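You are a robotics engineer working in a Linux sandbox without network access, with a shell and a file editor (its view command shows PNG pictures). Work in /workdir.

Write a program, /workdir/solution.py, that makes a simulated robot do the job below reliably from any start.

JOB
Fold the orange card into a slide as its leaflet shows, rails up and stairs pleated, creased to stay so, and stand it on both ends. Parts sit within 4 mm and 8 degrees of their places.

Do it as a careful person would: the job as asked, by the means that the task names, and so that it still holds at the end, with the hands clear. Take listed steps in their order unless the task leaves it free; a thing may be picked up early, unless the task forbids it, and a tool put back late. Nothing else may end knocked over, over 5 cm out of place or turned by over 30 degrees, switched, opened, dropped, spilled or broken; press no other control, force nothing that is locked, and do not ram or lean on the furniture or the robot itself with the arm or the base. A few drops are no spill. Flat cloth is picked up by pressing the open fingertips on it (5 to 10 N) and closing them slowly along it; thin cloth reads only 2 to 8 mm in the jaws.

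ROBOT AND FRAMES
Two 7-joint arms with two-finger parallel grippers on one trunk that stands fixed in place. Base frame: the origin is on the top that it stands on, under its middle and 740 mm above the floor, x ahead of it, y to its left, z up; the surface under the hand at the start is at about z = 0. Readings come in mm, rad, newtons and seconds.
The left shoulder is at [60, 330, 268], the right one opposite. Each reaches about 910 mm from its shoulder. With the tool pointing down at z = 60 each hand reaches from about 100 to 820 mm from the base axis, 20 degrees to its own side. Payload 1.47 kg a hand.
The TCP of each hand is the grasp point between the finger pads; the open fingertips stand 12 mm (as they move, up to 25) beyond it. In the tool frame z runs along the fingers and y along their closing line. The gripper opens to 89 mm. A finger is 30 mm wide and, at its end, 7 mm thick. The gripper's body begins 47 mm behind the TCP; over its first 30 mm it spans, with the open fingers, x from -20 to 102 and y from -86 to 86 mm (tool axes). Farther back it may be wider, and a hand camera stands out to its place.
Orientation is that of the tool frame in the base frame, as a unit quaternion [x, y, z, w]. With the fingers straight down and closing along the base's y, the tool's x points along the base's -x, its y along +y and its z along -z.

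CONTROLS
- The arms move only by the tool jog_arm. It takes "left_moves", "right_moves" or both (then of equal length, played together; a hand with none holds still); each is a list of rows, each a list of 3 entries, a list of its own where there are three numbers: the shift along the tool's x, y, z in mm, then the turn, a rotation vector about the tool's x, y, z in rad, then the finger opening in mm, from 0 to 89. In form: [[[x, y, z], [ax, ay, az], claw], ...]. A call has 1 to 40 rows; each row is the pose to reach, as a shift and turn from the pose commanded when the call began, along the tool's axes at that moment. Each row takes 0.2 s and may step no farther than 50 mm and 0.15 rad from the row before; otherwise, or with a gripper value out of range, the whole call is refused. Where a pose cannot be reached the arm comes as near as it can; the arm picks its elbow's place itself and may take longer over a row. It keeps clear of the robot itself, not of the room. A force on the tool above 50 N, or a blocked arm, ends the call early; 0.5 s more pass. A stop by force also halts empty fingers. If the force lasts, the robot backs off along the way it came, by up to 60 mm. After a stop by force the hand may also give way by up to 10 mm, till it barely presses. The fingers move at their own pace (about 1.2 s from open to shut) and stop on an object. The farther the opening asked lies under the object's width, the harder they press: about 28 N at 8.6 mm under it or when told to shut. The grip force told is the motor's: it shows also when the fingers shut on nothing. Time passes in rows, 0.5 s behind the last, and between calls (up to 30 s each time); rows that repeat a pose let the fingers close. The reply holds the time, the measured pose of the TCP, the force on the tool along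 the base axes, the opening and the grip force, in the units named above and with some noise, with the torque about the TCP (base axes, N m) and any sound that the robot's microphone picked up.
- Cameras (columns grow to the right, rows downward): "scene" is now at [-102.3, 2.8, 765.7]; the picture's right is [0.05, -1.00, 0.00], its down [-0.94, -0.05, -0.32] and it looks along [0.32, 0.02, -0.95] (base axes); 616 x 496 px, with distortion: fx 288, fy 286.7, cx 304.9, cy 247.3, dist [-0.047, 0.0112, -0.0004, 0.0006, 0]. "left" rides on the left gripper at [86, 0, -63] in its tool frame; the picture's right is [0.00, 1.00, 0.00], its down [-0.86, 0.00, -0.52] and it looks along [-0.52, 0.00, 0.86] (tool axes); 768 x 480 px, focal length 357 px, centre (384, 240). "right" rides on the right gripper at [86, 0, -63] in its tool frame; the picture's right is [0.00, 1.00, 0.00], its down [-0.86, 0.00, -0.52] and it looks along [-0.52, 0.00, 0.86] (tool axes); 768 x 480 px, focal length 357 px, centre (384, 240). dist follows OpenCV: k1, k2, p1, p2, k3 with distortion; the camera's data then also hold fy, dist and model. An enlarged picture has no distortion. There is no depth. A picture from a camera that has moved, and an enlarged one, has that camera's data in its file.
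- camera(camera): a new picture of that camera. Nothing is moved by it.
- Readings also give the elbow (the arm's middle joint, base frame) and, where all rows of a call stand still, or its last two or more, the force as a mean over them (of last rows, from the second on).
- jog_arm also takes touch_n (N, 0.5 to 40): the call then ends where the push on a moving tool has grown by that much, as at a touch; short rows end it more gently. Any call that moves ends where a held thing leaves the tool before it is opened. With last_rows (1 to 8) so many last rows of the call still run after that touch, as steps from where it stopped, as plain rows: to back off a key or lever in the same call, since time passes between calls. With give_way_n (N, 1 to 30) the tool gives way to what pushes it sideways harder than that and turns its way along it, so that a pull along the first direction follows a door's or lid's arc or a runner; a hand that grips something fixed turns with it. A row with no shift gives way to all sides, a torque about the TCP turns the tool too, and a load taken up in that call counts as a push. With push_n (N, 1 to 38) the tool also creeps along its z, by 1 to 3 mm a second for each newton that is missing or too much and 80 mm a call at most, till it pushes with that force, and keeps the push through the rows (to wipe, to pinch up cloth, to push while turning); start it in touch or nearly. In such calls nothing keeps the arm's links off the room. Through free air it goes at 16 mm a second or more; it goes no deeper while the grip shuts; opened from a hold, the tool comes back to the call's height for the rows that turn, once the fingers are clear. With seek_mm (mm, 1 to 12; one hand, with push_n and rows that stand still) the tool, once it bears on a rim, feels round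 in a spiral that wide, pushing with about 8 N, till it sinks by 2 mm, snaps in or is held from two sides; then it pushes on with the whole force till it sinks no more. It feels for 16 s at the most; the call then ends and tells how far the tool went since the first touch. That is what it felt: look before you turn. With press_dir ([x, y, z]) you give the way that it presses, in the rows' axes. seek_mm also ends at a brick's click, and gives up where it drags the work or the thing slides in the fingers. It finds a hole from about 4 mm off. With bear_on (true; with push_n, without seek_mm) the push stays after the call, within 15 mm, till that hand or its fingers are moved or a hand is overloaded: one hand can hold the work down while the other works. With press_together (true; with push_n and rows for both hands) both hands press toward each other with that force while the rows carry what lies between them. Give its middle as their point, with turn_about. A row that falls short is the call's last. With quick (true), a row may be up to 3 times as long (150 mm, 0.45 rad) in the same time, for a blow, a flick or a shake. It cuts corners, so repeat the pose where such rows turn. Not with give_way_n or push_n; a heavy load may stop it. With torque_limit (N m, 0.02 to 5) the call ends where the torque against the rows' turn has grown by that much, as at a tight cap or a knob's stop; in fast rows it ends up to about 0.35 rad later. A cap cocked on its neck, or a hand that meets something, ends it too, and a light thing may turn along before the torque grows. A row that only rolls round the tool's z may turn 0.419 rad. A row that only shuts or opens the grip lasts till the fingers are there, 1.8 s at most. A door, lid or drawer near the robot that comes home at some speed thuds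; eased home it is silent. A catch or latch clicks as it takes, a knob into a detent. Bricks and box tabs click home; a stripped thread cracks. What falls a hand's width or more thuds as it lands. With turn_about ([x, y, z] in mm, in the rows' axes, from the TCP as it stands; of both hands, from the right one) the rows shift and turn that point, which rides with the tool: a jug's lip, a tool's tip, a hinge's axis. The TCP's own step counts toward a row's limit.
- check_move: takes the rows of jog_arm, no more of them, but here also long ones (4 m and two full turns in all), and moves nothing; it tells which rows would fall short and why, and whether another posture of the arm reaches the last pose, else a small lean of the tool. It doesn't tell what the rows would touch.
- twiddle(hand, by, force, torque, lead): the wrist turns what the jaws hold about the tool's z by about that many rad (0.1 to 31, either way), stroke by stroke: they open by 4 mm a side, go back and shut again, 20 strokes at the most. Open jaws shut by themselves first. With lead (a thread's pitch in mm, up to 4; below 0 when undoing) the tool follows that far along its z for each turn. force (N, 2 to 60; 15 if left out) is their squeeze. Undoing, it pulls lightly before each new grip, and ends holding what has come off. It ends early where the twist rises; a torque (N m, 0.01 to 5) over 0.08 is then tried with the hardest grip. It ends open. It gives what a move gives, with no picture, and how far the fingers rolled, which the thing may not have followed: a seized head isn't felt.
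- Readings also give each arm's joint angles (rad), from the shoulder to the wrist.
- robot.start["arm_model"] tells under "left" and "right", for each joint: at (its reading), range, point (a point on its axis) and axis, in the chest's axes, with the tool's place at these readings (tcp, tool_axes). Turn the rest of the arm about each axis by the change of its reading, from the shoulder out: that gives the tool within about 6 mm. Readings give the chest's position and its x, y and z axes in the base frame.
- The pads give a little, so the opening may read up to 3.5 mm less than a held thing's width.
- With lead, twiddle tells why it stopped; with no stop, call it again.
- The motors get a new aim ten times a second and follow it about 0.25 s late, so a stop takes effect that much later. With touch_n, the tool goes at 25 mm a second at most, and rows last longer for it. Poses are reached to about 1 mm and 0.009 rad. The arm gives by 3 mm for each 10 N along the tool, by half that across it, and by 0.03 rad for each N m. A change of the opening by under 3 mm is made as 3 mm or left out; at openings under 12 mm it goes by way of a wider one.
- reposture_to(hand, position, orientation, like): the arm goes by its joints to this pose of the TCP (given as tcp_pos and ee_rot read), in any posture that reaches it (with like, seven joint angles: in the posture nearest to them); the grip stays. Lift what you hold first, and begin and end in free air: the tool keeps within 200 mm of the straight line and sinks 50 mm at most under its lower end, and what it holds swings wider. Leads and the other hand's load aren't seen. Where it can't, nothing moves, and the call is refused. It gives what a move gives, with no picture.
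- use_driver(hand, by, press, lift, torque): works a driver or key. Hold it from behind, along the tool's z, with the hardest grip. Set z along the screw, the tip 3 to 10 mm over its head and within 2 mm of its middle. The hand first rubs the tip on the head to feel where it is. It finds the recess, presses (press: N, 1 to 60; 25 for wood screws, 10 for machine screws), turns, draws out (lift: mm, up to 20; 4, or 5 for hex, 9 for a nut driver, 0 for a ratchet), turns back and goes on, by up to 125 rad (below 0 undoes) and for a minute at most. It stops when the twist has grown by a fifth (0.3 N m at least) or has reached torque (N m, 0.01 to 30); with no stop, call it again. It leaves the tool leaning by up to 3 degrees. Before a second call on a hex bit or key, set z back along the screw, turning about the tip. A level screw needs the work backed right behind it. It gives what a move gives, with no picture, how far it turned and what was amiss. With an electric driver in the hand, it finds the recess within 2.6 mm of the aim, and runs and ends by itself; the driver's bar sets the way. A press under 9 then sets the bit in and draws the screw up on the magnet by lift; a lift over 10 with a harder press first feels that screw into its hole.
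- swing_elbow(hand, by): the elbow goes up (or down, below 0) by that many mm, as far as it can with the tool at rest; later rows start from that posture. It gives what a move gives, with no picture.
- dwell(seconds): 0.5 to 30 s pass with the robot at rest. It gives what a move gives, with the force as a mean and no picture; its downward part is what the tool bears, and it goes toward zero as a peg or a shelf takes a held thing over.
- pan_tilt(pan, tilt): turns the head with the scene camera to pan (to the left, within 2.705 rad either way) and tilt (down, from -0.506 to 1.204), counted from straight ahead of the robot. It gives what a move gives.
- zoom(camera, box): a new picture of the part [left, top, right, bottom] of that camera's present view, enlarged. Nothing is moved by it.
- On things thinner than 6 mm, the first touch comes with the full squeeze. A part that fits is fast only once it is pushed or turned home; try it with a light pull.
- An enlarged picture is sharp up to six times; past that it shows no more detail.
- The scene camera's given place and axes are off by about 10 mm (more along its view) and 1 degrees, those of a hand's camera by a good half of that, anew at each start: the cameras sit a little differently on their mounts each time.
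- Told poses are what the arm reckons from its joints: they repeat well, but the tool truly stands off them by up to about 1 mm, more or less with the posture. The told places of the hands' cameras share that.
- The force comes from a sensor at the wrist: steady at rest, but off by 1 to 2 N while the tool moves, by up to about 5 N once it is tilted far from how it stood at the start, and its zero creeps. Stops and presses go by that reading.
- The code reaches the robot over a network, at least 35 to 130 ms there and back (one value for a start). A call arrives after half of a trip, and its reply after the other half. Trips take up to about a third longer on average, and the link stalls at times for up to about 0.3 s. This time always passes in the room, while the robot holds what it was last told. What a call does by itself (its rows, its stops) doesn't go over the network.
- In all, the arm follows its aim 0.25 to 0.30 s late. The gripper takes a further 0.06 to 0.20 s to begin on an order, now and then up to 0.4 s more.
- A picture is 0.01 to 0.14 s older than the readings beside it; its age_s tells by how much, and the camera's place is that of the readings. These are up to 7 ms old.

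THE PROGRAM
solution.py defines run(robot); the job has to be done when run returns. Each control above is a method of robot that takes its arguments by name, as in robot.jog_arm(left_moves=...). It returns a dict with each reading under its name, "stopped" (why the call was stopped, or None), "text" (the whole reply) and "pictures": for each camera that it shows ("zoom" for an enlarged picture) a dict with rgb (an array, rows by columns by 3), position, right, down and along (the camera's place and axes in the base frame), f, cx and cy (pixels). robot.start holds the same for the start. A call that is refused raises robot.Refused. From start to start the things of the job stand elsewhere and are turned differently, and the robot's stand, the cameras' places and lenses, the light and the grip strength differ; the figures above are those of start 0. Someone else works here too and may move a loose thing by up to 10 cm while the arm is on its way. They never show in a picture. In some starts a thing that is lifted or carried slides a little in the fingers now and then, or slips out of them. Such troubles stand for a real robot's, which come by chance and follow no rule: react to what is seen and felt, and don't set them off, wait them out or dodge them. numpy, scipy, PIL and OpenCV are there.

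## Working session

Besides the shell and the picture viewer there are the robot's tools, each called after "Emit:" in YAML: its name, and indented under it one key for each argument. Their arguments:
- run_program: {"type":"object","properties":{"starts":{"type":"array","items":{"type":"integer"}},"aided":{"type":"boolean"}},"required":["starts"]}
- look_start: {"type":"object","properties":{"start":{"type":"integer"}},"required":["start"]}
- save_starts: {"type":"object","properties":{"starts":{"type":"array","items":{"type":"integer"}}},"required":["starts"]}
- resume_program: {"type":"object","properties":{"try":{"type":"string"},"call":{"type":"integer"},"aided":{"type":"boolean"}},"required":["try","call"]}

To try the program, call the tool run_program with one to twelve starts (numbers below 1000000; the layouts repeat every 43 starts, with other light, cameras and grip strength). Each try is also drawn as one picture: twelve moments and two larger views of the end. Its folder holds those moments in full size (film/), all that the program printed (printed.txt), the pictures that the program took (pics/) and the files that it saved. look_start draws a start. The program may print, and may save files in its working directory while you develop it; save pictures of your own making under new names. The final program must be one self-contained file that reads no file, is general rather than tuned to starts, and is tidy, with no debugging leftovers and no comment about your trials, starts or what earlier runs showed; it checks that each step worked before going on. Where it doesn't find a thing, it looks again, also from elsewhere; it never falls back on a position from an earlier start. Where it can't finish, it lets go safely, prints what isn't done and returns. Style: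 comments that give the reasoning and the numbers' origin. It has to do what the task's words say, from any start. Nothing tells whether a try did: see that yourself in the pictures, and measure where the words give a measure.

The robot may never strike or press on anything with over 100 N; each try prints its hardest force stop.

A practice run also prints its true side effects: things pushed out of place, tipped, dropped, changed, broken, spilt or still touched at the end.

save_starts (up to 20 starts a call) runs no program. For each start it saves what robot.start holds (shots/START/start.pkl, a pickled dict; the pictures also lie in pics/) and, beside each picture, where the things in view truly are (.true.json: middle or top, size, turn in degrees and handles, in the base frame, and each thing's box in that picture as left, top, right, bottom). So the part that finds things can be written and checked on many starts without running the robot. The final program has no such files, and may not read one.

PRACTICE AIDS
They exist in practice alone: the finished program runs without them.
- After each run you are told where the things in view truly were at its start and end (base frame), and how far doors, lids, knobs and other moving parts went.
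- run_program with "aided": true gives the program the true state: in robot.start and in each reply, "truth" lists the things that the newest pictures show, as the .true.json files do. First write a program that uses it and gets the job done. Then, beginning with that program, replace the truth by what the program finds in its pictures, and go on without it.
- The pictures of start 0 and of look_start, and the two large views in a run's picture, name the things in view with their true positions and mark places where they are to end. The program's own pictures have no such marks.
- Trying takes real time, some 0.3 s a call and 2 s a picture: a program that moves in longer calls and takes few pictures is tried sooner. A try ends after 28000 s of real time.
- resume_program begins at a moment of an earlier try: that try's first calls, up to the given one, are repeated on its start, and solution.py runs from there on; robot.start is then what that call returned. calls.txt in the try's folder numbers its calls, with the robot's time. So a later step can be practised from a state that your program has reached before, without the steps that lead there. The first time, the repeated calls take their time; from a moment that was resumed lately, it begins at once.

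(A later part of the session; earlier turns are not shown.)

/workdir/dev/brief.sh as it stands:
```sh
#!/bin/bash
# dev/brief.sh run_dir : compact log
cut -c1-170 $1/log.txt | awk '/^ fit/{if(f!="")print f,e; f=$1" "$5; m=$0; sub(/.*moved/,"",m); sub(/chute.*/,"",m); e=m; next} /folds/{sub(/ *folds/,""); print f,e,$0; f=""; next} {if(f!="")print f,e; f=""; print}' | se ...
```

```bash
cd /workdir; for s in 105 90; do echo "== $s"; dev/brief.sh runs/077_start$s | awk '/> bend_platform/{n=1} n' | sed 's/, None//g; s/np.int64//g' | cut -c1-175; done
```

```text
== 105
> bend_platform [] t433 call 231
fit25 0.93 [ 0.6 -0.3 -0.1] [-0.3 0.1 0.3] [-0.5 -0. -0. -0.2 0. 0.2 91. 95.9] true [-0.5, -0.1, 0.0, -0.0, -0.0, -0.0, 91.6, 95.6]
> __init__  t470 call 242
fit26 0.92 [-0.9 2.6 -0.8] [-0.8 -0.2 -1.5] [-52.8 0. -0.6 1.1 -1.3 0.2 91. 95.9] true [-52.6, -0.1, -0.0, -0.0, -0.0, -0.0, 91.6, 95.6]
> pleat [(1)] t495 call 262
fit27 1.00 [ 0.2 -0.2 0.9] [0.5 0.3 0.4] [-50.7 -83.5 -0.3 0.8 -0.6 0.4 91. 95.9] true [-50.4, -83.9, 0.3, 0.1, -0.0, -0.0, 91.6, 95.6]
> pleat [(1), np.float64(0.7970433686262387)] t525 call 272
fit28 1.00 [0.1 0.1 0.7] [ 0.1 0.2 -0.1] [-49.8 -83.7 -0.2 0.5 -0.2 0.4 91. 95.9] true [-49.3, -84.2, 0.1, 0.2, 0.0, -0.0, 91.6, 95.6]
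> pleat [(2)] t552 call 282
fit29 0.99 [-0.4 -0.7 0.7] [0.1 0.1 0.2] [-50. -84.1 86.6 0.3 -0. 0.4 91. 95.9] true [-49.3, -84.7, 86.8, 0.3, 0.0, -0.0, 91.6, 95.6]
> pleat [(2), np.float64(2.2559148401697846)] t583 call 292
fit30 0.98 [0. 0.3 0.5] [ 0.1 0.1 -0. ] [-50.2 -84.3 87.3 0.2 -0. 0.3 91. 95.9] true [-49.3, -85.3, 87.7, 0.1, 0.0, -0.0, 91.6, 95.6]
> pleat [(3)] t610 call 302
fit31 0.99 [0.5 0.4 0. ] [ 0.1 0. -0. ] [-50.1 -83.8 82.5 -83.4 -0. 0.4 91. 95.9] true [-49.3, -84.3, 81.9, -83.0, -0.1, -0.0, 91.6, 95.6]
> pleat [(4)] t640 call 312
fit32 0.99 [-0.6 0.1 0.3] [ 0. 0.1 -0.1] [-50.3 -85.2 88.1 -83.7 86.5 0.1 91. 95.9] true [-49.3, -86.5, 88.8, -83.9, 86.6, -0.0, 91.6, 95.5]
> pleat [(5)] t673 call 323
fit33 0.82 [-0. 0.7 -0.1] [-0.2 -0. -0.3] [ -49.9 -70.8 87.9 -117.6 77.6 -56.7 91. 95.9] true [-49.3, -70.6, 89.4, -83.0, -3.9, -15.3, 91.6, 95.5]
fit34 0.80 [-0.2 0.8 -0.1] [-0.2 -0. -0.4] [ -50. -70.4 88.1 -118.8 79.2 -62.8 91. 95.9] true [-49.3, -70.6, 89.4, -83.0, -3.9, -15.3, 91.6, 95.5]
fit35 0.85 [0.2 0.5 0.3] [-0.1 0.1 -0.2] [ -50.1 -70.1 89.3 -112.1 58.6 -46. 91. 95.9] true [-49.3, -70.6, 89.4, -83.0, -3.9, -15.3, 91.6, 95.5]
fit36 0.86 [0.3 0.1 0.2] [-0. 0.1 -0.1] [-50.1 -69.8 89.1 -82.7 -3.4 -46.8 91. 95.9] true [-49.3, -70.6, 89.4, -83.0, -3.9, -15.3, 91.6, 95.5]
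fit37 0.99 [ 0.4 -0.1 0.3] [-0. 0.1 -0. ] [-50.1 -70. 89.3 -82.3 -4.5 -14.8 91. 95.9] true [-49.3, -70.6, 89.4, -83.0, -3.9, -15.3, 91.6, 95.5]
fit38 0.98 [ 0.4 -0.1 0.3] [ 0. 0.1 -0. ] [-50.1 -70. 89.4 -82.3 -4.5 -14.9 91. 95.9] true [-49.3, -70.6, 89.4, -83.0, -3.9, -15.3, 91.6, 95.5]
fit39 0.99 [ 0.4 -0.1 0.3] [ 0. 0.1 -0. ] [-50.1 -70. 89.4 -82.2 -4.6 -14.8 91. 95.9] true [-49.3, -70.6, 89.4, -83.0, -3.9, -15.3, 91.6, 95.5]
fit40 0.99 [ 0.4 -0.1 0.3] [ 0. 0.1 -0. ] [-50.1 -70. 89.4 -82.2 -4.7 -14.6 91. 95.9] true [-49.3, -70.6, 89.4, -83.0, -3.9, -15.3, 91.6, 95.5]
fit41 0.85 [0.3 0. 0.3] [-0. 0.1 -0.1] [-50.1 -70. 89.2 -82.3 -3.7 -55.9 91. 95.9] true [-49.3, -70.6, 89.4, -83.0, -3.9, -15.3, 91.6, 95.5]
fit42 0.87 [ 0.3 -0. 0.3] [-0. 0.1 -0.1] [-50.1 -69.9 89.1 -82.2 -4.1 -34.2 91. 95.9] true [-49.3, -70.6, 89.4, -83.0, -3.9, -15.3, 91.6, 95.5]
fit43 0.98 [ 0.4 -0.1 0.3] [-0. 0.1 -0. ] [-50.1 -70.1 89.4 -82.1 -5. -14.4 91. 95.9] true [-49.3, -70.6, 89.4, -83.0, -3.9, -15.3, 91.6, 95.5]
fit44 0.80 [ 0.5 -0.5 0.2] [-0.1 0.1 -0. ] [-50.1 -70.7 89.9 -76.8 162.9 -84. 91. 95.9] true [-49.3, -70.6, 89.4, -83.0, -3.9, -15.3, 91.6, 95.5]
fit45 0.81 [ 0.4 -0.3 0.1] [-0. 0.1 -0. ] [-50. -70.1 87.5 -79.5 179.4 -42. 91. 95.9] true [-49.3, -70.6, 89.4, -83.0, -3.9, -15.3, 91.6, 95.5]
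fit46 0.79 [ 0.5 -0.3 0.2] [-0.1 0.1 -0.1] [-50.1 -70.9 90.6 -77.2 165.2 4. 91. 95.9] true [-49.3, -70.6, 89.4, -83.0, -3.9, -15.3, 91.6, 95.5]
fit47 0.91 [0.3 0.1 0.2] [-0. 0.1 -0.1] [ -50.1 -70.1 89.2 -81.9 -4.6 -179.7 91. 95.9] true [-49.3, -70.6, 89.4, -83.0, -3.9, -15.3, 91.6, 95.5]
fit48 0.86 [0.3 0. 0.2] [-0. 0.1 -0.1] [-50.1 -70. 89.1 -82.2 -4.1 -46. 91. 95.9] true [-49.3, -70.6, 89.4, -83.0, -3.9, -15.3, 91.6, 95.5]
fit49 0.83 [ 0.4 -0.1 0.1] [-0.1 0.1 -0.1] [-50.1 -69.9 89.2 -82.4 14. 0. 91. 95.9] true [-49.3, -70.6, 89.4, -83.0, -3.9, -15.3, 91.6, 95.5]
fit50 0.99 [ 0.4 -0.1 0.2] [ 0. 0.1 -0. ] [-50.1 -70.1 89.4 -82. -4.9 -14.7 91. 95.9] true [-49.3, -70.6, 89.4, -83.0, -3.9, -15.3, 91.6, 95.5]
fit51 0.99 [ 0.4 -0.1 0.2] [ 0. 0.1 -0. ] [-50.1 -70.1 89.4 -82. -5. -14.6 91. 95.9] true [-49.3, -70.6, 89.4, -83.0, -3.9, -15.3, 91.6, 95.5]
fit52 0.98 [ 0.4 -0.1 0.2] [ 0. 0.1 -0. ] [-50.1 -70. 89.3 -82. -5. -14.5 91. 95.9] true [-49.3, -70.6, 89.4, -83.0, -3.9, -15.3, 91.6, 95.5]
fit53 0.76 [0.4 0. 0.3] [-0.1 0.1 -0.1] [-50.1 -70.5 90.6 43.3 179.3 -42.2 91. 95.9] true [-49.3, -70.6, 89.4, -83.0, -3.9, -15.3, 91.6, 95.5]
fit54 0.70 [ 0.3 -0.2 0.3] [ 0. 0.1 -0.1] [-50.1 -70.5 89.6 10.6 179.9 -10.5 91. 95.9] true [-49.3, -70.6, 89.4, -83.0, -3.9, -15.3, 91.6, 95.5]
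fit55 0.73 [ 0.4 -0.2 0.1] [-0.1 0.1 -0.1] [-50.1 -70.2 89.4 -0.3 88. 0. 91. 95.9] true [-49.3, -70.6, 89.4, -83.0, -3.9, -15.3, 91.6, 95.5]
fit56 0.87 [0.2 0.1 0.2] [-0. 0.1 -0.1] [-50.1 -70. 89. -82.2 -3.8 -40.7 91. 95.9] true [-49.3, -70.6, 89.4, -83.0, -3.9, -15.3, 91.6, 95.5]
fit57 0.87 [ 0.3 -0. 0.3] [-0. 0.1 -0.1] [-50.1 -69.9 88.9 -82. -4.2 -34.4 91. 95.9] true [-49.3, -70.6, 89.4, -83.0, -3.9, -15.3, 91.6, 95.5]
fit58 0.99 [ 0.3 -0.1 0.3] [ 0. 0.1 -0. ] [-50.1 -70.1 89.4 -81.9 -5. -14.5 91. 95.9] true [-49.3, -70.6, 89.4, -83.0, -3.9, -15.3, 91.6, 95.5]
fit59 0.86 [0.3 0. 0.2] [-0. 0.1 -0.1] [-50.1 -70. 89. -81.9 -4.3 -46. 91. 95.9] true [-49.3, -70.6, 89.4, -83.0, -3.9, -15.3, 91.6, 95.5]
fit60 0.99 [ 0.3 -0.1 0.2] [ 0. 0.1 -0. ] [-50.1 -70.1 89.1 -81.7 -5.1 -14.5 91. 95.9] true [-49.3, -70.6, 89.4, -83.0, -3.9, -15.3, 91.6, 95.5]
fit61 0.99 [ 0.3 -0.1 0.2] [-0. 0.1 -0. ] [-50.1 -70.1 89.4 -81.9 -4.9 -14.5 91. 95.9] true [-49.3, -70.6, 89.4, -83.0, -3.9, -15.3, 91.6, 95.5]
> pleat [(4)] t709 call 334
fit62 0.95 [-0.3 0.2 0.5] [-0.1 0.1 -0.2] [-50.5 -85.4 89.1 -84. 83.2 -1.9 91. 95.9] true [-49.3, -86.5, 88.9, -84.6, 87.4, -9.3, 91.6, 95.5]
> pleat [(4), np.float64(7.936426163697685)] t748 call 345
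fit63 0.94 [-0.5 0. 0.1] [ 0.2 0.1 -0. ] [-50.6 -85.2 89.1 -84.1 85.4 -1.9 91. 95.9] true [-49.3, -86.5, 88.9, -84.5, 89.6, -9.4, 91.6, 95.5]
> pleat [(5)] t778 call 355
fit64 1.00 [ 0.6 1.1 -0.2] [-0.2 -0. -0.2] [-50.3 -85.8 89.6 -83.8 88.5 -82.6 91. 95.9] true [-49.3, -86.3, 89.1, -84.5, 89.8, -83.5, 91.6, 95.5]
> mend_platform [] t814 call 366
> hand_over [182.0] t814 call 366
fit65 0.97 [ 0.1 -1. -1.5] [-0.1 -0.4 0.2] [-48.9 -85.9 87.4 -83.1 89.2 -83.3 91. 95.9] true [-49.3, -86.3, 89.1, -84.5, 89.8, -83.5, 91.5, 95.5]
> stand [True] t832 call 377
fit66 0.99 [-5.7 -9.8 -0. ] [-0.1 0. 2.7] [-49. -85.8 88.1 -83.5 88.9 -83.2 91. 95.9] true [-49.3, -85.4, 88.0, -84.2, 89.5, -83.4, 91.5, 95.5]
fit67 1.00 [-0.3 -0.1 -0.1] [-0. -0. 0.2] [-49. -85.4 88.1 -83.8 88.3 -82.8 91. 95.9] true [-49.3, -85.4, 88.0, -84.2, 89.5, -83.4, 91.5, 95.5]
fit68 1.00 [0. 0. 0.] [0. 0. 0.] [-48.8 -85.4 88.1 -84. 88.3 -82.8 91. 95.9] true [-49.3, -85.4, 88.0, -84.2, 89.5, -83.4, 91.5, 95.5]
fit69 1.00 [0. 0. 0.] [0. 0. 0.] [-48.4 -84.5 88.1 -83.7 88.3 -82.8 91. 95.9] true [-48.8, -84.6, 88.0, -83.9, 89.5, -83.4, 91.5, 95.5]
fit70 0.99 [0. 0. 0.] [0. 0. 0.] [-47.9 -83.6 88.1 -83.4 88.3 -82.8 91. 95.9] true [-48.3, -83.7, 88.0, -83.5, 89.5, -83.4, 91.5, 95.5]
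fit71 0.99 [0. 0.5 0.6] [-0.3 0.3 -0. ] [-47.7 -82.3 87.6 -83.1 88.2 -82.4 91. 95.9] true [-48.3, -82.9, 88.0, -83.1, 89.5, -83.4, 91.5, 95.5]
The slide stands on both ends.
END 881.5 [-47.7 -82.3 87.6 -83.1 88.2 -82.4 91. 95.9]
== 90
> bend_platform [] t570 call 281
fit30 0.99 [ 0.1 -1.2 0.1] [-0.6 0.1 0.2] [-0.1 -0. -0.2 -0.1 0.1 0.1 86.4 86.2] true [-0.2, 0.0, 0.0, 0.0, -0.0, -0.0, 87.1, 88.6]
> __init__  t608 call 292
fit31 1.00 [-1.3 0.1 -0.3] [-0.1 0.2 1.4] [-53.3 0.5 -0.6 0. 0.4 0.2 86.4 86.2] true [-52.7, -0.1, 0.0, 0.0, -0.0, -0.0, 87.1, 88.6]
> hand_over [182.0] t634 call 310
fit32 0.97 [ 0.7 1.4 -2. ] [-0.1 -0.5 -0.6] [-52.2 -0. -0.7 0.1 0.4 0.2 86.4 86.2] true [-52.7, -0.1, 0.0, 0.0, -0.0, -0.0, 87.1, 88.6]
> hand_over [177.0] t642 call 317
fit33 1.00 [ 1.4 0.4 -0.7] [ 0. -0.1 -0.4] [-52.5 -0.7 0.2 0.2 0.4 0.2 86.4 86.2] true [-52.6, -0.1, 0.0, 0.0, -0.0, -0.0, 87.1, 88.6]
> pleat [(1)] t651 call 324
fit34 1.00 [ 0.6 -2.1 0.7] [-0. 0.3 0.3] [-46.7 -83.6 0. 0.1 0.3 0.1 86.4 86.2] true [-46.6, -84.1, 0.7, -0.0, -0.0, -0.0, 87.1, 88.6]
> hand_over [182.0] t681 call 334
fit35 0.97 [-0.1 0.6 -0.3] [-0. 0. -0.1] [-46.5 -83.4 0.1 0. 0.1 0.1 86.4 86.2] true [-46.5, -84.1, 0.7, -0.0, -0.0, -0.0, 87.1, 88.6]
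> hand_over [177.0] t692 call 341
fit36 0.99 [ 0.6 1.7 -0.8] [ 0. -0.2 -0.4] [-46.4 -83.6 0. -0.1 0.2 0.5 86.4 86.2] true [-46.6, -84.1, 0.7, -0.0, -0.0, -0.0, 87.1, 88.6]
> pleat [(1), np.float64(0.672280063767327)] t700 call 348
fit37 1.00 [ 0.1 -0.8 0.4] [-0. 0.2 0.3] [-46.6 -83.8 -0.2 -0.2 0.1 0.4 86.4 86.2] true [-46.6, -84.2, 0.1, -0.0, -0.0, -0.0, 87.1, 88.6]
> pleat [(2)] t730 call 358
fit38 0.98 [-0.2 0.2 0.4] [-0. 0.1 0.1] [-46.9 -83.8 86.1 0.4 0.2 0.1 86.4 86.2] true [-46.6, -84.5, 87.0, 0.2, -0.0, -0.0, 87.1, 88.5]
> pleat [(2), np.float64(3.140171051242054)] t762 call 368
fit39 0.99 [-0.1 -0.5 0.4] [0.1 0.1 0.1] [-47. -83.9 86.5 0.1 0.4 -0.1 86.4 86.2] true [-46.6, -84.7, 87.4, -0.1, -0.0, -0.0, 87.1, 88.5]
> pleat [(3)] t790 call 378
fit40 1.00 [ 0. -0.5 0.2] [-0.1 0.2 0. ] [-46.9 -83. 85.4 -83.7 -0. 0.3 86.4 86.2] true [-46.6, -84.0, 86.0, -83.7, -0.0, -0.0, 87.0, 88.5]
> pleat [(4)] t821 call 388
fit41 0.97 [-0. -0.9 0.4] [-0. 0.1 0.3] [-47.2 -85.5 87.5 -83.9 86.6 0.4 86.4 86.2] true [-46.6, -86.5, 88.5, -84.5, 87.3, -0.0, 87.0, 88.5]
> pleat [(5)] t855 call 399
fit42 0.82 [-0.1 0.9 0.2] [-0. 0.1 -0.3] [ -47.1 -75.1 90. -81.2 51.6 -106.3 86.4 86.2] true [-46.6, -76.3, 90.6, -79.3, 1.6, -31.6, 87.0, 88.5]
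fit43 0.80 [-0.5 -0.3 -0.7] [ 0.1 -0.2 -0.1] [ -46.8 -75.7 86.8 -106.1 70.7 -72.9 86.4 86.2] true [-46.6, -76.3, 90.6, -79.3, 1.6, -31.6, 87.0, 88.5]
fit44 1.00 [-0. 1. 0.] [-0.1 0.1 -0.4] [-47. -76.1 90.9 -78.4 0.8 -30.8 86.4 86.2] true [-46.6, -76.3, 90.6, -79.3, 1.6, -31.6, 87.0, 88.5]
fit45 1.00 [-0. 1. 0.] [-0.1 0.1 -0.4] [-47. -76.1 90.9 -78.4 0.7 -30.7 86.4 86.2] true [-46.6, -76.3, 90.6, -79.3, 1.6, -31.6, 87.0, 88.5]
fit46 1.00 [-0. 1. -0.] [-0.1 0. -0.4] [-47. -76.1 90.8 -78.3 0.6 -30.6 86.4 86.2] true [-46.6, -76.3, 90.6, -79.3, 1.6, -31.6, 87.0, 88.5]
fit47 1.00 [-0. 1. 0.] [-0.2 0.1 -0.4] [-47. -76.1 90.9 -78.4 0.7 -30.7 86.4 86.2] true [-46.6, -76.3, 90.6, -79.3, 1.6, -31.6, 87.0, 88.5]
fit48 1.00 [-0. 1. -0.] [-0.1 0. -0.4] [-47. -76. 90.7 -78.4 0.6 -30.6 86.4 86.2] true [-46.6, -76.3, 90.6, -79.3, 1.6, -31.6, 87.0, 88.5]
fit49 1.00 [-0. 1. -0.] [-0.2 0. -0.4] [-47. -76. 90.8 -78.3 0.5 -30.5 86.4 86.2] true [-46.6, -76.3, 90.6, -79.3, 1.6, -31.6, 87.0, 88.5]
fit50 0.91 [-0.1 1. -0. ] [-0.1 0.1 -0.3] [-47. -76. 90.6 -78.2 0.8 -54.7 86.4 86.2] true [-46.6, -76.3, 90.6, -79.3, 1.6, -31.6, 87.0, 88.5]
fit51 1.00 [ 0. 1. -0.] [-0.1 0. -0.4] [-47. -76.1 90.8 -78.1 0.3 -30.5 86.4 86.2] true [-46.6, -76.3, 90.6, -79.3, 1.6, -31.6, 87.0, 88.5]
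fit52 1.00 [ 0. 1. -0.] [-0.2 0. -0.4] [-47. -76.1 90.8 -78.2 0.3 -30.4 86.4 86.2] true [-46.6, -76.3, 90.6, -79.3, 1.6, -31.6, 87.0, 88.5]
fit53 0.78 [-0. 1.1 -0. ] [-0.1 0.1 -0.4] [-47. -76. 90.3 -78.1 14.1 -58.7 86.4 86.2] true [-46.6, -76.3, 90.6, -79.3, 1.6, -31.6, 87.0, 88.5]
fit54 1.00 [-0. 1. -0.] [-0.2 0. -0.4] [-47. -76.1 90.8 -78.3 0.6 -30.7 86.4 86.2] true [-46.6, -76.3, 90.6, -79.3, 1.6, -31.6, 87.0, 88.5]
fit55 0.85 [-0.1 1. -0. ] [-0.1 0. -0.3] [-47. -75.9 90.7 -78.4 0.6 -16.3 86.4 86.2] true [-46.6, -76.3, 90.6, -79.3, 1.6, -31.6, 87.0, 88.5]
fit56 0.91 [-0.1 1. -0. ] [-0.1 0.1 -0.3] [-47. -76.1 90.6 -77.9 0.7 -54.7 86.4 86.2] true [-46.6, -76.3, 90.6, -79.3, 1.6, -31.6, 87.0, 88.5]
fit57 0.93 [-0.1 1. -0.1] [-0.1 0. -0.3] [-47. -76. 90.4 -77.8 0.5 -39. 86.4 86.2] true [-46.6, -76.3, 90.6, -79.3, 1.6, -31.6, 87.0, 88.5]
fit58 1.00 [-0. 1. -0.1] [-0.1 0. -0.4] [-47. -76.1 90.7 -78. 0.3 -30.4 86.4 86.2] true [-46.6, -76.3, 90.6, -79.3, 1.6, -31.6, 87.0, 88.5]
fit59 1.00 [-0. 1. -0.] [-0.1 0. -0.4] [-47. -76.2 90.8 -77.9 0.3 -30.9 86.4 86.2] true [-46.6, -76.3, 90.6, -79.3, 1.6, -31.6, 87.0, 88.5]
fit60 1.00 [-0. 1. -0.1] [-0.2 0. -0.4] [-47. -76.2 90.8 -77.9 0.2 -30.4 86.4 86.2] true [-46.6, -76.3, 90.6, -79.3, 1.6, -31.6, 87.0, 88.5]
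fit61 1.00 [-0. 1. -0.] [-0.2 0. -0.4] [-47. -76.2 90.8 -77.9 0.1 -30.3 86.4 86.2] true [-46.6, -76.3, 90.6, -79.3, 1.6, -31.6, 87.0, 88.5]
fit62 0.79 [-0.1 0.9 -0.1] [-0.1 0. -0.3] [-47. -76.3 90.5 -77.1 132.4 -84. 86.4 86.2] true [-46.6, -76.3, 90.6, -79.3, 1.6, -31.6, 87.0, 88.5]
fit63 0.77 [-0.1 0.9 -0.1] [-0.1 0. -0.3] [-47. -76.3 90.5 -77.1 132.4 -42. 86.4 86.2] true [-46.6, -76.3, 90.6, -79.3, 1.6, -31.6, 87.0, 88.5]
fit64 0.72 [-0.1 0.9 -0.1] [-0.1 0. -0.3] [-47. -76.3 90.5 -77.1 132.4 0. 86.4 86.2] true [-46.6, -76.3, 90.6, -79.3, 1.6, -31.6, 87.0, 88.5]
fit65 0.99 [-0. 1. -0.1] [-0.2 0. -0.4] [-47. -76.3 90.8 -77.8 0.2 -30.5 86.4 86.2] true [-46.6, -76.3, 90.6, -79.3, 1.6, -31.6, 87.0, 88.5]
fit66 0.99 [-0. 1. -0.1] [-0.2 0. -0.4] [-47. -76.2 90.7 -77.9 0.2 -30.5 86.4 86.2] true [-46.6, -76.3, 90.6, -79.3, 1.6, -31.6, 87.0, 88.5]
fit67 0.99 [-0. 1. -0.1] [-0.2 0. -0.4] [-47. -76.2 90.7 -77.8 0.2 -30.4 86.4 86.2] true [-46.6, -76.3, 90.6, -79.3, 1.6, -31.6, 87.0, 88.5]
fit68 0.91 [-0.1 1. -0.1] [-0.1 0. -0.3] [-47. -76.1 90.3 -77.6 0.3 -54.2 86.4 86.2] true [-46.6, -76.3, 90.6, -79.3, 1.6, -31.6, 87.0, 88.5]
fit69 0.99 [-0. 1. -0.1] [-0.2 0. -0.4] [-47. -76.2 90.7 -77.7 0. -30.4 86.4 86.2] true [-46.6, -76.3, 90.6, -79.3, 1.6, -31.6, 87.0, 88.5]
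fit70 0.99 [-0. 1. -0.1] [-0.2 0. -0.4] [-47. -76.2 90.6 -77.8 0. -30.3 86.4 86.2] true [-46.6, -76.3, 90.6, -79.3, 1.6, -31.6, 87.0, 88.5]
> pleat [(4)] t892 call 410
fit71 0.88 [-0.2 0.3 0.4] [0. 0.1 0. ] [-47.3 -84.9 90.4 -85.6 80.3 -0.9 86.4 86.2] true [-46.6, -86.5, 90.1, -84.7, 88.1, -15.4, 87.0, 88.5]
fit72 0.89 [-0.2 0.3 0.4] [0. 0.1 0.1] [-47.3 -84.9 90.6 -85.6 80.5 -1.2 86.4 86.2] true [-46.6, -86.5, 90.1, -84.7, 88.1, -15.4, 87.0, 88.5]
fit73 0.88 [-0.2 0.2 0.4] [0. 0.1 0.1] [-47.3 -85.2 90.8 -85.3 79.9 -1. 86.4 86.2] true [-46.6, -86.5, 90.1, -84.7, 88.1, -15.4, 87.0, 88.5]
fit74 0.88 [-0.2 0.2 0.4] [0. 0.1 0.1] [-47.3 -85.3 90.9 -85.1 79.6 -0.9 86.4 86.2] true [-46.6, -86.5, 90.1, -84.7, 88.1, -15.4, 87.0, 88.5]
fit75 0.88 [-0.2 0.2 0.4] [0. 0.1 0. ] [-47.3 -85.4 91.1 -84.8 79.3 -0.8 86.4 86.2] true [-46.6, -86.5, 90.1, -84.7, 88.1, -15.4, 87.0, 88.5]
fit76 0.87 [-0.1 0.2 0.2] [-0. 0.1 0. ] [-47.2 -85.1 89.4 -84.5 86.9 -0.4 86.4 86.2] true [-46.6, -86.5, 90.1, -84.7, 88.1, -15.4, 87.0, 88.5]
fit77 0.88 [-0.2 0.3 0.4] [0. 0.1 0. ] [-47.3 -85.3 91. -84.8 79.4 -0.9 86.4 86.2] true [-46.6, -86.5, 90.1, -84.7, 88.1, -15.4, 87.0, 88.5]
fit78 0.88 [-0.2 0.2 0.4] [0. 0.1 0.1] [-47.3 -85.5 91.1 -84.6 79.1 -0.9 86.4 86.2] true [-46.6, -86.5, 90.1, -84.7, 88.1, -15.4, 87.0, 88.5]
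fit79 0.47 [-0.1 0.2 0.2] [0. 0.1 0.1] [-47.2 -85.2 89.8 -10.3 88. 0. 86.4 86.2] true [-46.6, -86.5, 90.1, -84.7, 88.1, -15.4, 87.0, 88.5]
fit80 0.60 [-0.1 0.3 0.3] [0. 0.1 0. ] [-47.2 -85.1 89.7 -10.4 41.9 0. 86.4 86.2] true [-46.6, -86.5, 90.1, -84.7, 88.1, -15.4, 87.0, 88.5]
fit81 0.65 [-0.1 0.2 0.3] [0. 0.1 0.1] [-47.2 -85.3 89.9 -10.7 -20.5 -0. 86.4 86.2] true [-46.6, -86.5, 90.1, -84.7, 88.1, -15.4, 87.0, 88.5]
fit82 0.88 [-0.2 0.2 0.3] [0. 0.1 0.1] [-47.3 -85. 90.6 -85.4 80. -1. 86.4 86.2] true [-46.6, -86.5, 90.1, -84.7, 88.1, -15.4, 87.0, 88.5]
fit83 0.79 [-0.3 0.2 0.3] [0. 0.1 0. ] [-47.3 -85. 90.3 -85.1 63.6 0. 86.4 86.2] true [-46.6, -86.5, 90.1, -84.7, 88.1, -15.4, 87.0, 88.5]
fit84 0.61 [-0.1 0.5 0.2] [-0. 0.1 -0. ] [-47.2 -84.4 88.9 -85.8 -89.8 -0.1 86.4 86.2] true [-46.6, -86.5, 90.1, -84.7, 88.1, -15.4, 87.0, 88.5]
fit85 0.88 [-0.2 0.2 0.4] [0. 0.1 0. ] [-47.3 -85.1 90.6 -85.1 79.8 -1. 86.4 86.2] true [-46.6, -86.5, 90.1, -84.7, 88.1, -15.4, 87.0, 88.5]
fit86 0.88 [-0.2 0.3 0.3] [0. 0.1 0. ] [-47.3 -85.2 90.7 -84.8 79.5 -0.9 86.4 86.2] true [-46.6, -86.5, 90.1, -84.7, 88.1, -15.4, 87.0, 88.5]
fit87 0.78 [-0.3 0.2 0.2] [0. 0.1 0. ] [-47.2 -84.9 89.8 -85. 0. 0. 86.4 86.2] true [-46.6, -86.5, 90.1, -84.7, 88.1, -15.4, 87.0, 88.5]
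fit88 0.88 [-0.2 0.3 0.3] [0. 0.1 0. ] [-47.3 -85.2 90.7 -84.8 79.7 -1. 86.4 86.2] true [-46.6, -86.5, 90.1, -84.7, 88.1, -15.4, 87.0, 88.5]
fit89 0.87 [-0.2 0.3 0.3] [0. 0.1 0.1] [-47.2 -85.3 90.6 -84.3 79.3 -0.9 86.4 86.2] true [-46.6, -86.5, 90.1, -84.7, 88.1, -15.4, 87.0, 88.5]
fit90 0.85 [-0.1 0.2 0. ] [ 0. -0. 0.1] [-47.2 -85.2 89.1 -83.6 86.6 -0. 86.4 86.2] true [-46.6, -86.5, 90.1, -84.7, 88.1, -15.4, 87.0, 88.5]
fit91 0.56 [-0.2 -0.2 0.3] [0.3 0.1 0.2] [-47.2 -85.6 -9.6 -74. 88. 0. 86.4 86.2] true [-46.6, -86.5, 90.1, -84.7, 88.1, -15.4, 87.0, 88.5]
fit92 0.53 [-0.2 -0.2 0.3] [0.3 0.1 0.2] [-47.2 -85.6 -8.8 -74.3 44. 0. 86.4 86.2] true [-46.6, -86.5, 90.1, -84.7, 88.1, -15.4, 87.0, 88.5]
fit93 0.51 [-0.2 -0.1 0.5] [0.3 0.2 0.2] [-47.3 -85.5 -6.1 -75. -2.5 -0. 86.4 86.2] true [-46.6, -86.5, 90.1, -84.7, 88.1, -15.4, 87.0, 88.5]
fit94 0.58 [-0.2 -0.1 0. ] [0.2 0. 0.2] [-47.2 -85.5 -10.7 -49.5 88. 0. 86.4 86.2] true [-46.6, -86.5, 90.1, -84.7, 88.1, -15.4, 87.0, 88.5]
fit95 0.55 [-0.2 -0.1 0. ] [0.2 0. 0.2] [-47.2 -85.5 -10.7 -49.5 44. 0. 86.4 86.2] true [-46.6, -86.5, 90.1, -84.7, 88.1, -15.4, 87.0, 88.5]
fit96 0.48 [-0.2 -0.2 0.1] [0.3 0.1 0.2] [-47.2 -85.6 -5.9 -65. -5. -0. 86.4 86.2] true [-46.6, -86.5, 90.1, -84.7, 88.1, -15.4, 87.0, 88.5]
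fit97 0.86 [-0.2 0.2 0.1] [0. 0. 0.] [-47.2 -84.7 88.8 -84.3 87.2 -0.1 86.4 86.2] true [-46.6, -86.5, 90.1, -84.7, 88.1, -15.4, 87.0, 88.5]
fit98 0.85 [-0.2 0.2 0. ] [ 0. -0. 0.] [-47.2 -84.9 88.8 -84. 87. -0.1 86.4 86.2] true [-46.6, -86.5, 90.1, -84.7, 88.1, -15.4, 87.0, 88.5]
fit99 0.77 [-0.4 0.3 0.2] [-0. 0. 0.] [-47.2 -84.8 89.5 -84.6 0. 0. 86.4 86.2] true [-46.6, -86.5, 90.1, -84.7, 88.1, -15.4, 87.0, 88.5]
> pleat [(5)] t933 call 421
fit100 0.98 [-0.1 -1.2 0.2] [0.1 0.1 0.3] [-47.2 -85.6 90.3 -83.6 86.9 -82.4 86.4 86.2] true [-46.6, -86.4, 90.3, -84.6, 88.3, -83.5, 87.0, 88.5]
> mend_platform [] t975 call 432
> hand_over [182.0] t975 call 432
fit101 0.95 [ 0.4 -0.3 -0.6] [ 0. -0.1 0. ] [-46.4 -85.2 88.8 -84.1 88. -82.9 86.4 86.2] true [-46.6, -86.3, 90.3, -84.5, 88.3, -83.5, 87.0, 88.5]
> stand [True] t1004 call 448
fit102 1.00 [1.2 1. 0.1] [ 0.2 0.1 -0.4] [-46.7 -84.7 88.9 -83.4 87.5 -82.8 86.4 86.2] true [-46.6, -85.5, 90.1, -84.2, 88.2, -83.4, 87.0, 88.5]
fit103 1.00 [-0.1 0.4 0.1] [ 0. 0. -0.] [-46.9 -84.6 89. -83.2 87.2 -82.8 86.4 86.2] true [-46.6, -85.5, 90.1, -84.2, 88.2, -83.4, 87.0, 88.5]
fit104 1.00 [0. 0. 0.] [0. 0. 0.] [-47. -84.5 89. -83.4 87.2 -82.8 86.4 86.2] true [-46.6, -85.5, 90.1, -84.2, 88.2, -83.4, 87.0, 88.5]
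fit105 1.00 [0. 0. 0.] [0. 0. 0.] [-47. -84.4 89. -83.5 87.2 -82.8 86.4 86.2] true [-46.6, -85.5, 90.1, -84.2, 88.2, -83.4, 87.0, 88.5]
fit106 1.00 [0. 0. 0.] [0. 0. 0.] [-46.9 -83.7 89. -83.3 87.2 -82.8 86.4 86.2] true [-46.5, -84.9, 90.1, -84.0, 88.2, -83.4, 87.0, 88.5]
fit107 1.00 [2.2 0.7 1.6] [-0.2 1.1 -0.2] [-47.1 -81.7 90.1 -81.2 87.1 -82.8 86.4 86.2] true [-46.5, -81.9, 90.1, -82.4, 88.2, -83.4, 87.0, 88.5]
The slide stands on both ends.
END 1032.7 [-47.1 -81.7 90.1 -81.2 87.1 -82.8 86.4 86.2]
```

```bash
cd /workdir && for s in 86 116; do echo "== $s"; dev/brief.sh runs/077_start$s | awk '/> bend_platform/{n=1} n' | sed 's/, None//g; s/np.int64//g' | awk '/^fit/{sub(/ [^ ]+ [^ ]+\] true/,"] true"); sub(/, [^ ]+ [^ ]+\]$/,"]")} 1' | cut -c1-150; done
```

```text
== 86
> bend_platform [] t381 call 210
fit22 0.93 [ 0.2 -1.2 0.1] [-0.4 0.2 0.4] [-0.5 -0.1 -0.1 0. -0. -0.1] true [-0.5, -0.0, -0.0, -0.0, -0.0, -0.0]
> __init__  t417 call 221
fit23 0.94 [ 0.1 -0.3 0.5] [-0.2 0.2 0.4] [-53.4 0.2 -0.5 0. 1.1 -0.1] true [-53.2, -0.1, -0.0, -0.0, -0.0, -0.0]
> pleat [(1)] t440 call 239
fit24 1.00 [-0.5 0.5 -0. ] [-0.1 0. -0.2] [-49.5 -83.7 -0.1 -0.1 0.5 -0.2] true [-49.4, -84.0, 0.0, 0.0, -0.0, -0.0]
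> pleat [(2)] t470 call 249
fit25 0.98 [ 0.1 -0.9 0.1] [0.2 0. 0.3] [-49.6 -85.9 87.4 0.3 0.5 -0.4] true [-49.4, -85.7, 87.1, 0.3, -0.0, -0.0]
> pleat [(3)] t500 call 259
fit26 0.99 [ 0. 0.1 -0.1] [-0. -0. -0.] [-49.4 -85.3 84.2 -83.5 0.3 -0.3] true [-49.4, -85.4, 83.9, -83.3, -0.0, -0.0]
> pleat [(4)] t530 call 269
fit27 0.94 [-0.2 -0.2 -0.1] [ 0.1 -0.1 0.2] [-49.5 -86.1 87.2 -83.2 87.7 0.6] true [-49.4, -86.4, 88.3, -84.2, 87.9, -0.0]
> pleat [(5)] t563 call 280
fit28 0.99 [-0.1 -0.8 -0.2] [-0.1 -0.1 0.1] [-49.4 -86.5 88.6 -83.9 87.1 -83.2] true [-49.4, -86.3, 88.5, -84.5, 88.1, -83.5]
> mend_platform [] t598 call 291
> hand_over [182.0] t598 call 291
fit29 1.00 [ 0.1 0.2 -0.2] [-0.1 0.1 -0.1] [-49.2 -86.5 87.9 -83.6 87.7 -82.8] true [-49.4, -86.3, 88.4, -84.5, 88.1, -83.5]
> hand_over [182.0] t608 call 298
fit30 1.00 [0.3 0.4 0.5] [ 0. 0.1 -0. ] [-49.5 -86.2 88.2 -83.9 87.5 -82.8] true [-49.4, -86.2, 88.4, -84.5, 88.1, -83.5]
> stand [True] t621 call 307
fit31 0.97 [ 0.1 0.3 -0.1] [-0.1 0. 0.1] [-49.5 -84.4 88. -83.4 87.2 -82.6] true [-49.4, -84.5, 87.8, -83.8, 88.0, -83.4]
fit32 0.97 [-0.5 0.1 0.2] [-0.1 0.1 -0. ] [-49.7 -83.9 87.3 -83. 87. -82.5] true [-49.4, -84.5, 87.8, -83.8, 88.0, -83.4]
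fit33 0.95 [0. 0. 0.] [0. 0. 0.] [-48.7 -84. 87.3 -83. 87. -82.5] true [-48.4, -84.5, 87.8, -83.8, 88.0, -83.4]
fit34 0.94 [0. 0. 0.] [0. 0. 0.] [-48.7 -84. 87.3 -83.1 87. -82.5] true [-48.4, -84.5, 87.8, -83.8, 88.0, -83.4]
fit35 0.95 [0. 0. 0.] [0. 0. 0.] [-48.3 -84. 87.3 -83.1 87. -82.5] true [-48.0, -84.5, 87.8, -83.8, 88.0, -83.4]
fit36 0.94 [0. 0. 0.] [0. 0. 0.] [-47.8 -83.5 87.3 -82.7 87. -82.5] true [-47.5, -84.0, 87.8, -83.6, 88.0, -83.4]
fit37 0.97 [-1.3 0.5 0.8] [-0.2 0.5 -0. ] [-48.1 -81.8 87.3 -82.5 86.6 -83.2] true [-47.5, -82.9, 87.8, -83.2, 88.0, -83.4]
The slide stands on both ends.
END 656.6 [-48.1 -81.8 87.3 -82.5 86.6 -83.2 87.5 87.8]
== 116
> bend_platform [] t532 call 246
fit27 0.97 [ 0.6 -1.8 -0.8] [-0.5 -0.2 0.3] [-0.2 0.2 0.1 -0. 0.1 0.2] true [-0.3, 0.2, 0.2, 0.0, -0.0, -0.0]
> __init__  t569 call 257
fit28 0.98 [ 0.3 1.8 -0.2] [ 0.3 -0. -0.8] [-53.1 0.3 -0.1 -0.2 0.4 0.2] true [-53.1, 0.1, 0.2, 0.0, -0.0, -0.0]
> pleat [(1)] t599 call 278
fit29 1.00 [-0.4 -0.3 0.1] [-0.2 -0.1 0.5] [-50.2 -83.8 -0.2 -0.2 0.2 0.2] true [-50.2, -83.7, -0.4, 0.0, -0.0, -0.0]
> pleat [(2)] t631 call 288
fit30 1.00 [-0.4 0.3 0.3] [-0.2 0.1 -0.1] [-50.5 -85.3 87.3 0.3 0.2 0.] true [-50.2, -85.8, 87.5, 0.6, -0.0, -0.0]
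> pleat [(3)] t662 call 298
fit31 1.00 [ 0.2 -0.2 0.2] [0.1 0.1 0.1] [-50.4 -85.1 76.8 -77.3 0.1 -0.1] true [-50.2, -85.1, 75.4, -76.2, -0.1, -0.0]
> pleat [(3), 8] t692 call 308
fit32 1.00 [-0.1 0. -0. ] [0. 0. 0.1] [-50.5 -84.8 77.1 -84. 0.1 0.2] true [-50.2, -84.9, 76.3, -83.5, -0.1, -0.0]
> pleat [(4)] t719 call 318
fit33 0.99 [-0.3 -0.5 0.1] [-0.2 0.1 0.1] [-50.7 -85.6 88.2 -84. 86.8 0.2] true [-50.2, -86.0, 88.6, -84.7, 87.8, -0.0]
> pleat [(5)] t753 call 329
fit34 0.99 [0.1 0.3 0. ] [ 0. -0. -0.1] [-50.6 -85.6 89.1 -84.3 87.3 -82.8] true [-50.1, -85.9, 88.8, -84.5, 88.0, -83.5]
> mend_platform [] t790 call 340
> hand_over [182.0] t790 call 340
fit35 1.00 [ 0.2 1. -0.5] [ 0. -0.1 -0.2] [-50.3 -85.7 88.2 -83.5 87.3 -82.5] true [-50.1, -85.8, 88.8, -84.5, 88.0, -83.5]
> stand [True] t819 call 356
fit36 0.88 [ 1. 0.5 -0.1] [ 0.2 0. -0.2] [-50.4 -84.9 88.3 -83.5 87. -82.5] true [-50.1, -85.1, 88.6, -84.2, 87.9, -83.4]
fit37 0.97 [ 0.2 -1.4 0.3] [-0.1 0.1 0.3] [-50.4 -84.6 88. -83.4 86.9 -82.5] true [-50.1, -85.1, 88.6, -84.2, 87.9, -83.4]
fit38 0.97 [0. 0. 0.] [0. 0. 0.] [-48.9 -84.4 88. -83.7 86.9 -82.5] true [-48.7, -85.1, 88.6, -84.2, 87.9, -83.4]
fit39 0.97 [0. 0. 0.] [0. 0. 0.] [-48.9 -84.5 88. -83.6 86.9 -82.5] true [-48.7, -85.1, 88.6, -84.2, 87.9, -83.4]
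fit40 0.97 [0. 0. 0.] [0. 0. 0.] [-48.6 -84.5 88. -83.6 86.9 -82.5] true [-48.3, -85.1, 88.6, -84.2, 87.9, -83.4]
fit41 0.97 [0. 0. 0.] [0. 0. 0.] [-48.1 -83.5 88. -83.5 86.9 -82.5] true [-47.8, -84.2, 88.7, -83.9, 87.9, -83.4]
fit42 0.95 [0.6 0.3 1.2] [-0. 0.8 -0.1] [-48.3 -81.8 89. -82.7 86.7 -82.5] true [-47.5, -82.3, 88.7, -83.0, 87.9, -83.4]
The slide stands on both ends.
END 847.8 [-48.3 -81.8 89. -82.7 86.7 -82.5 87.6 84.7]
```

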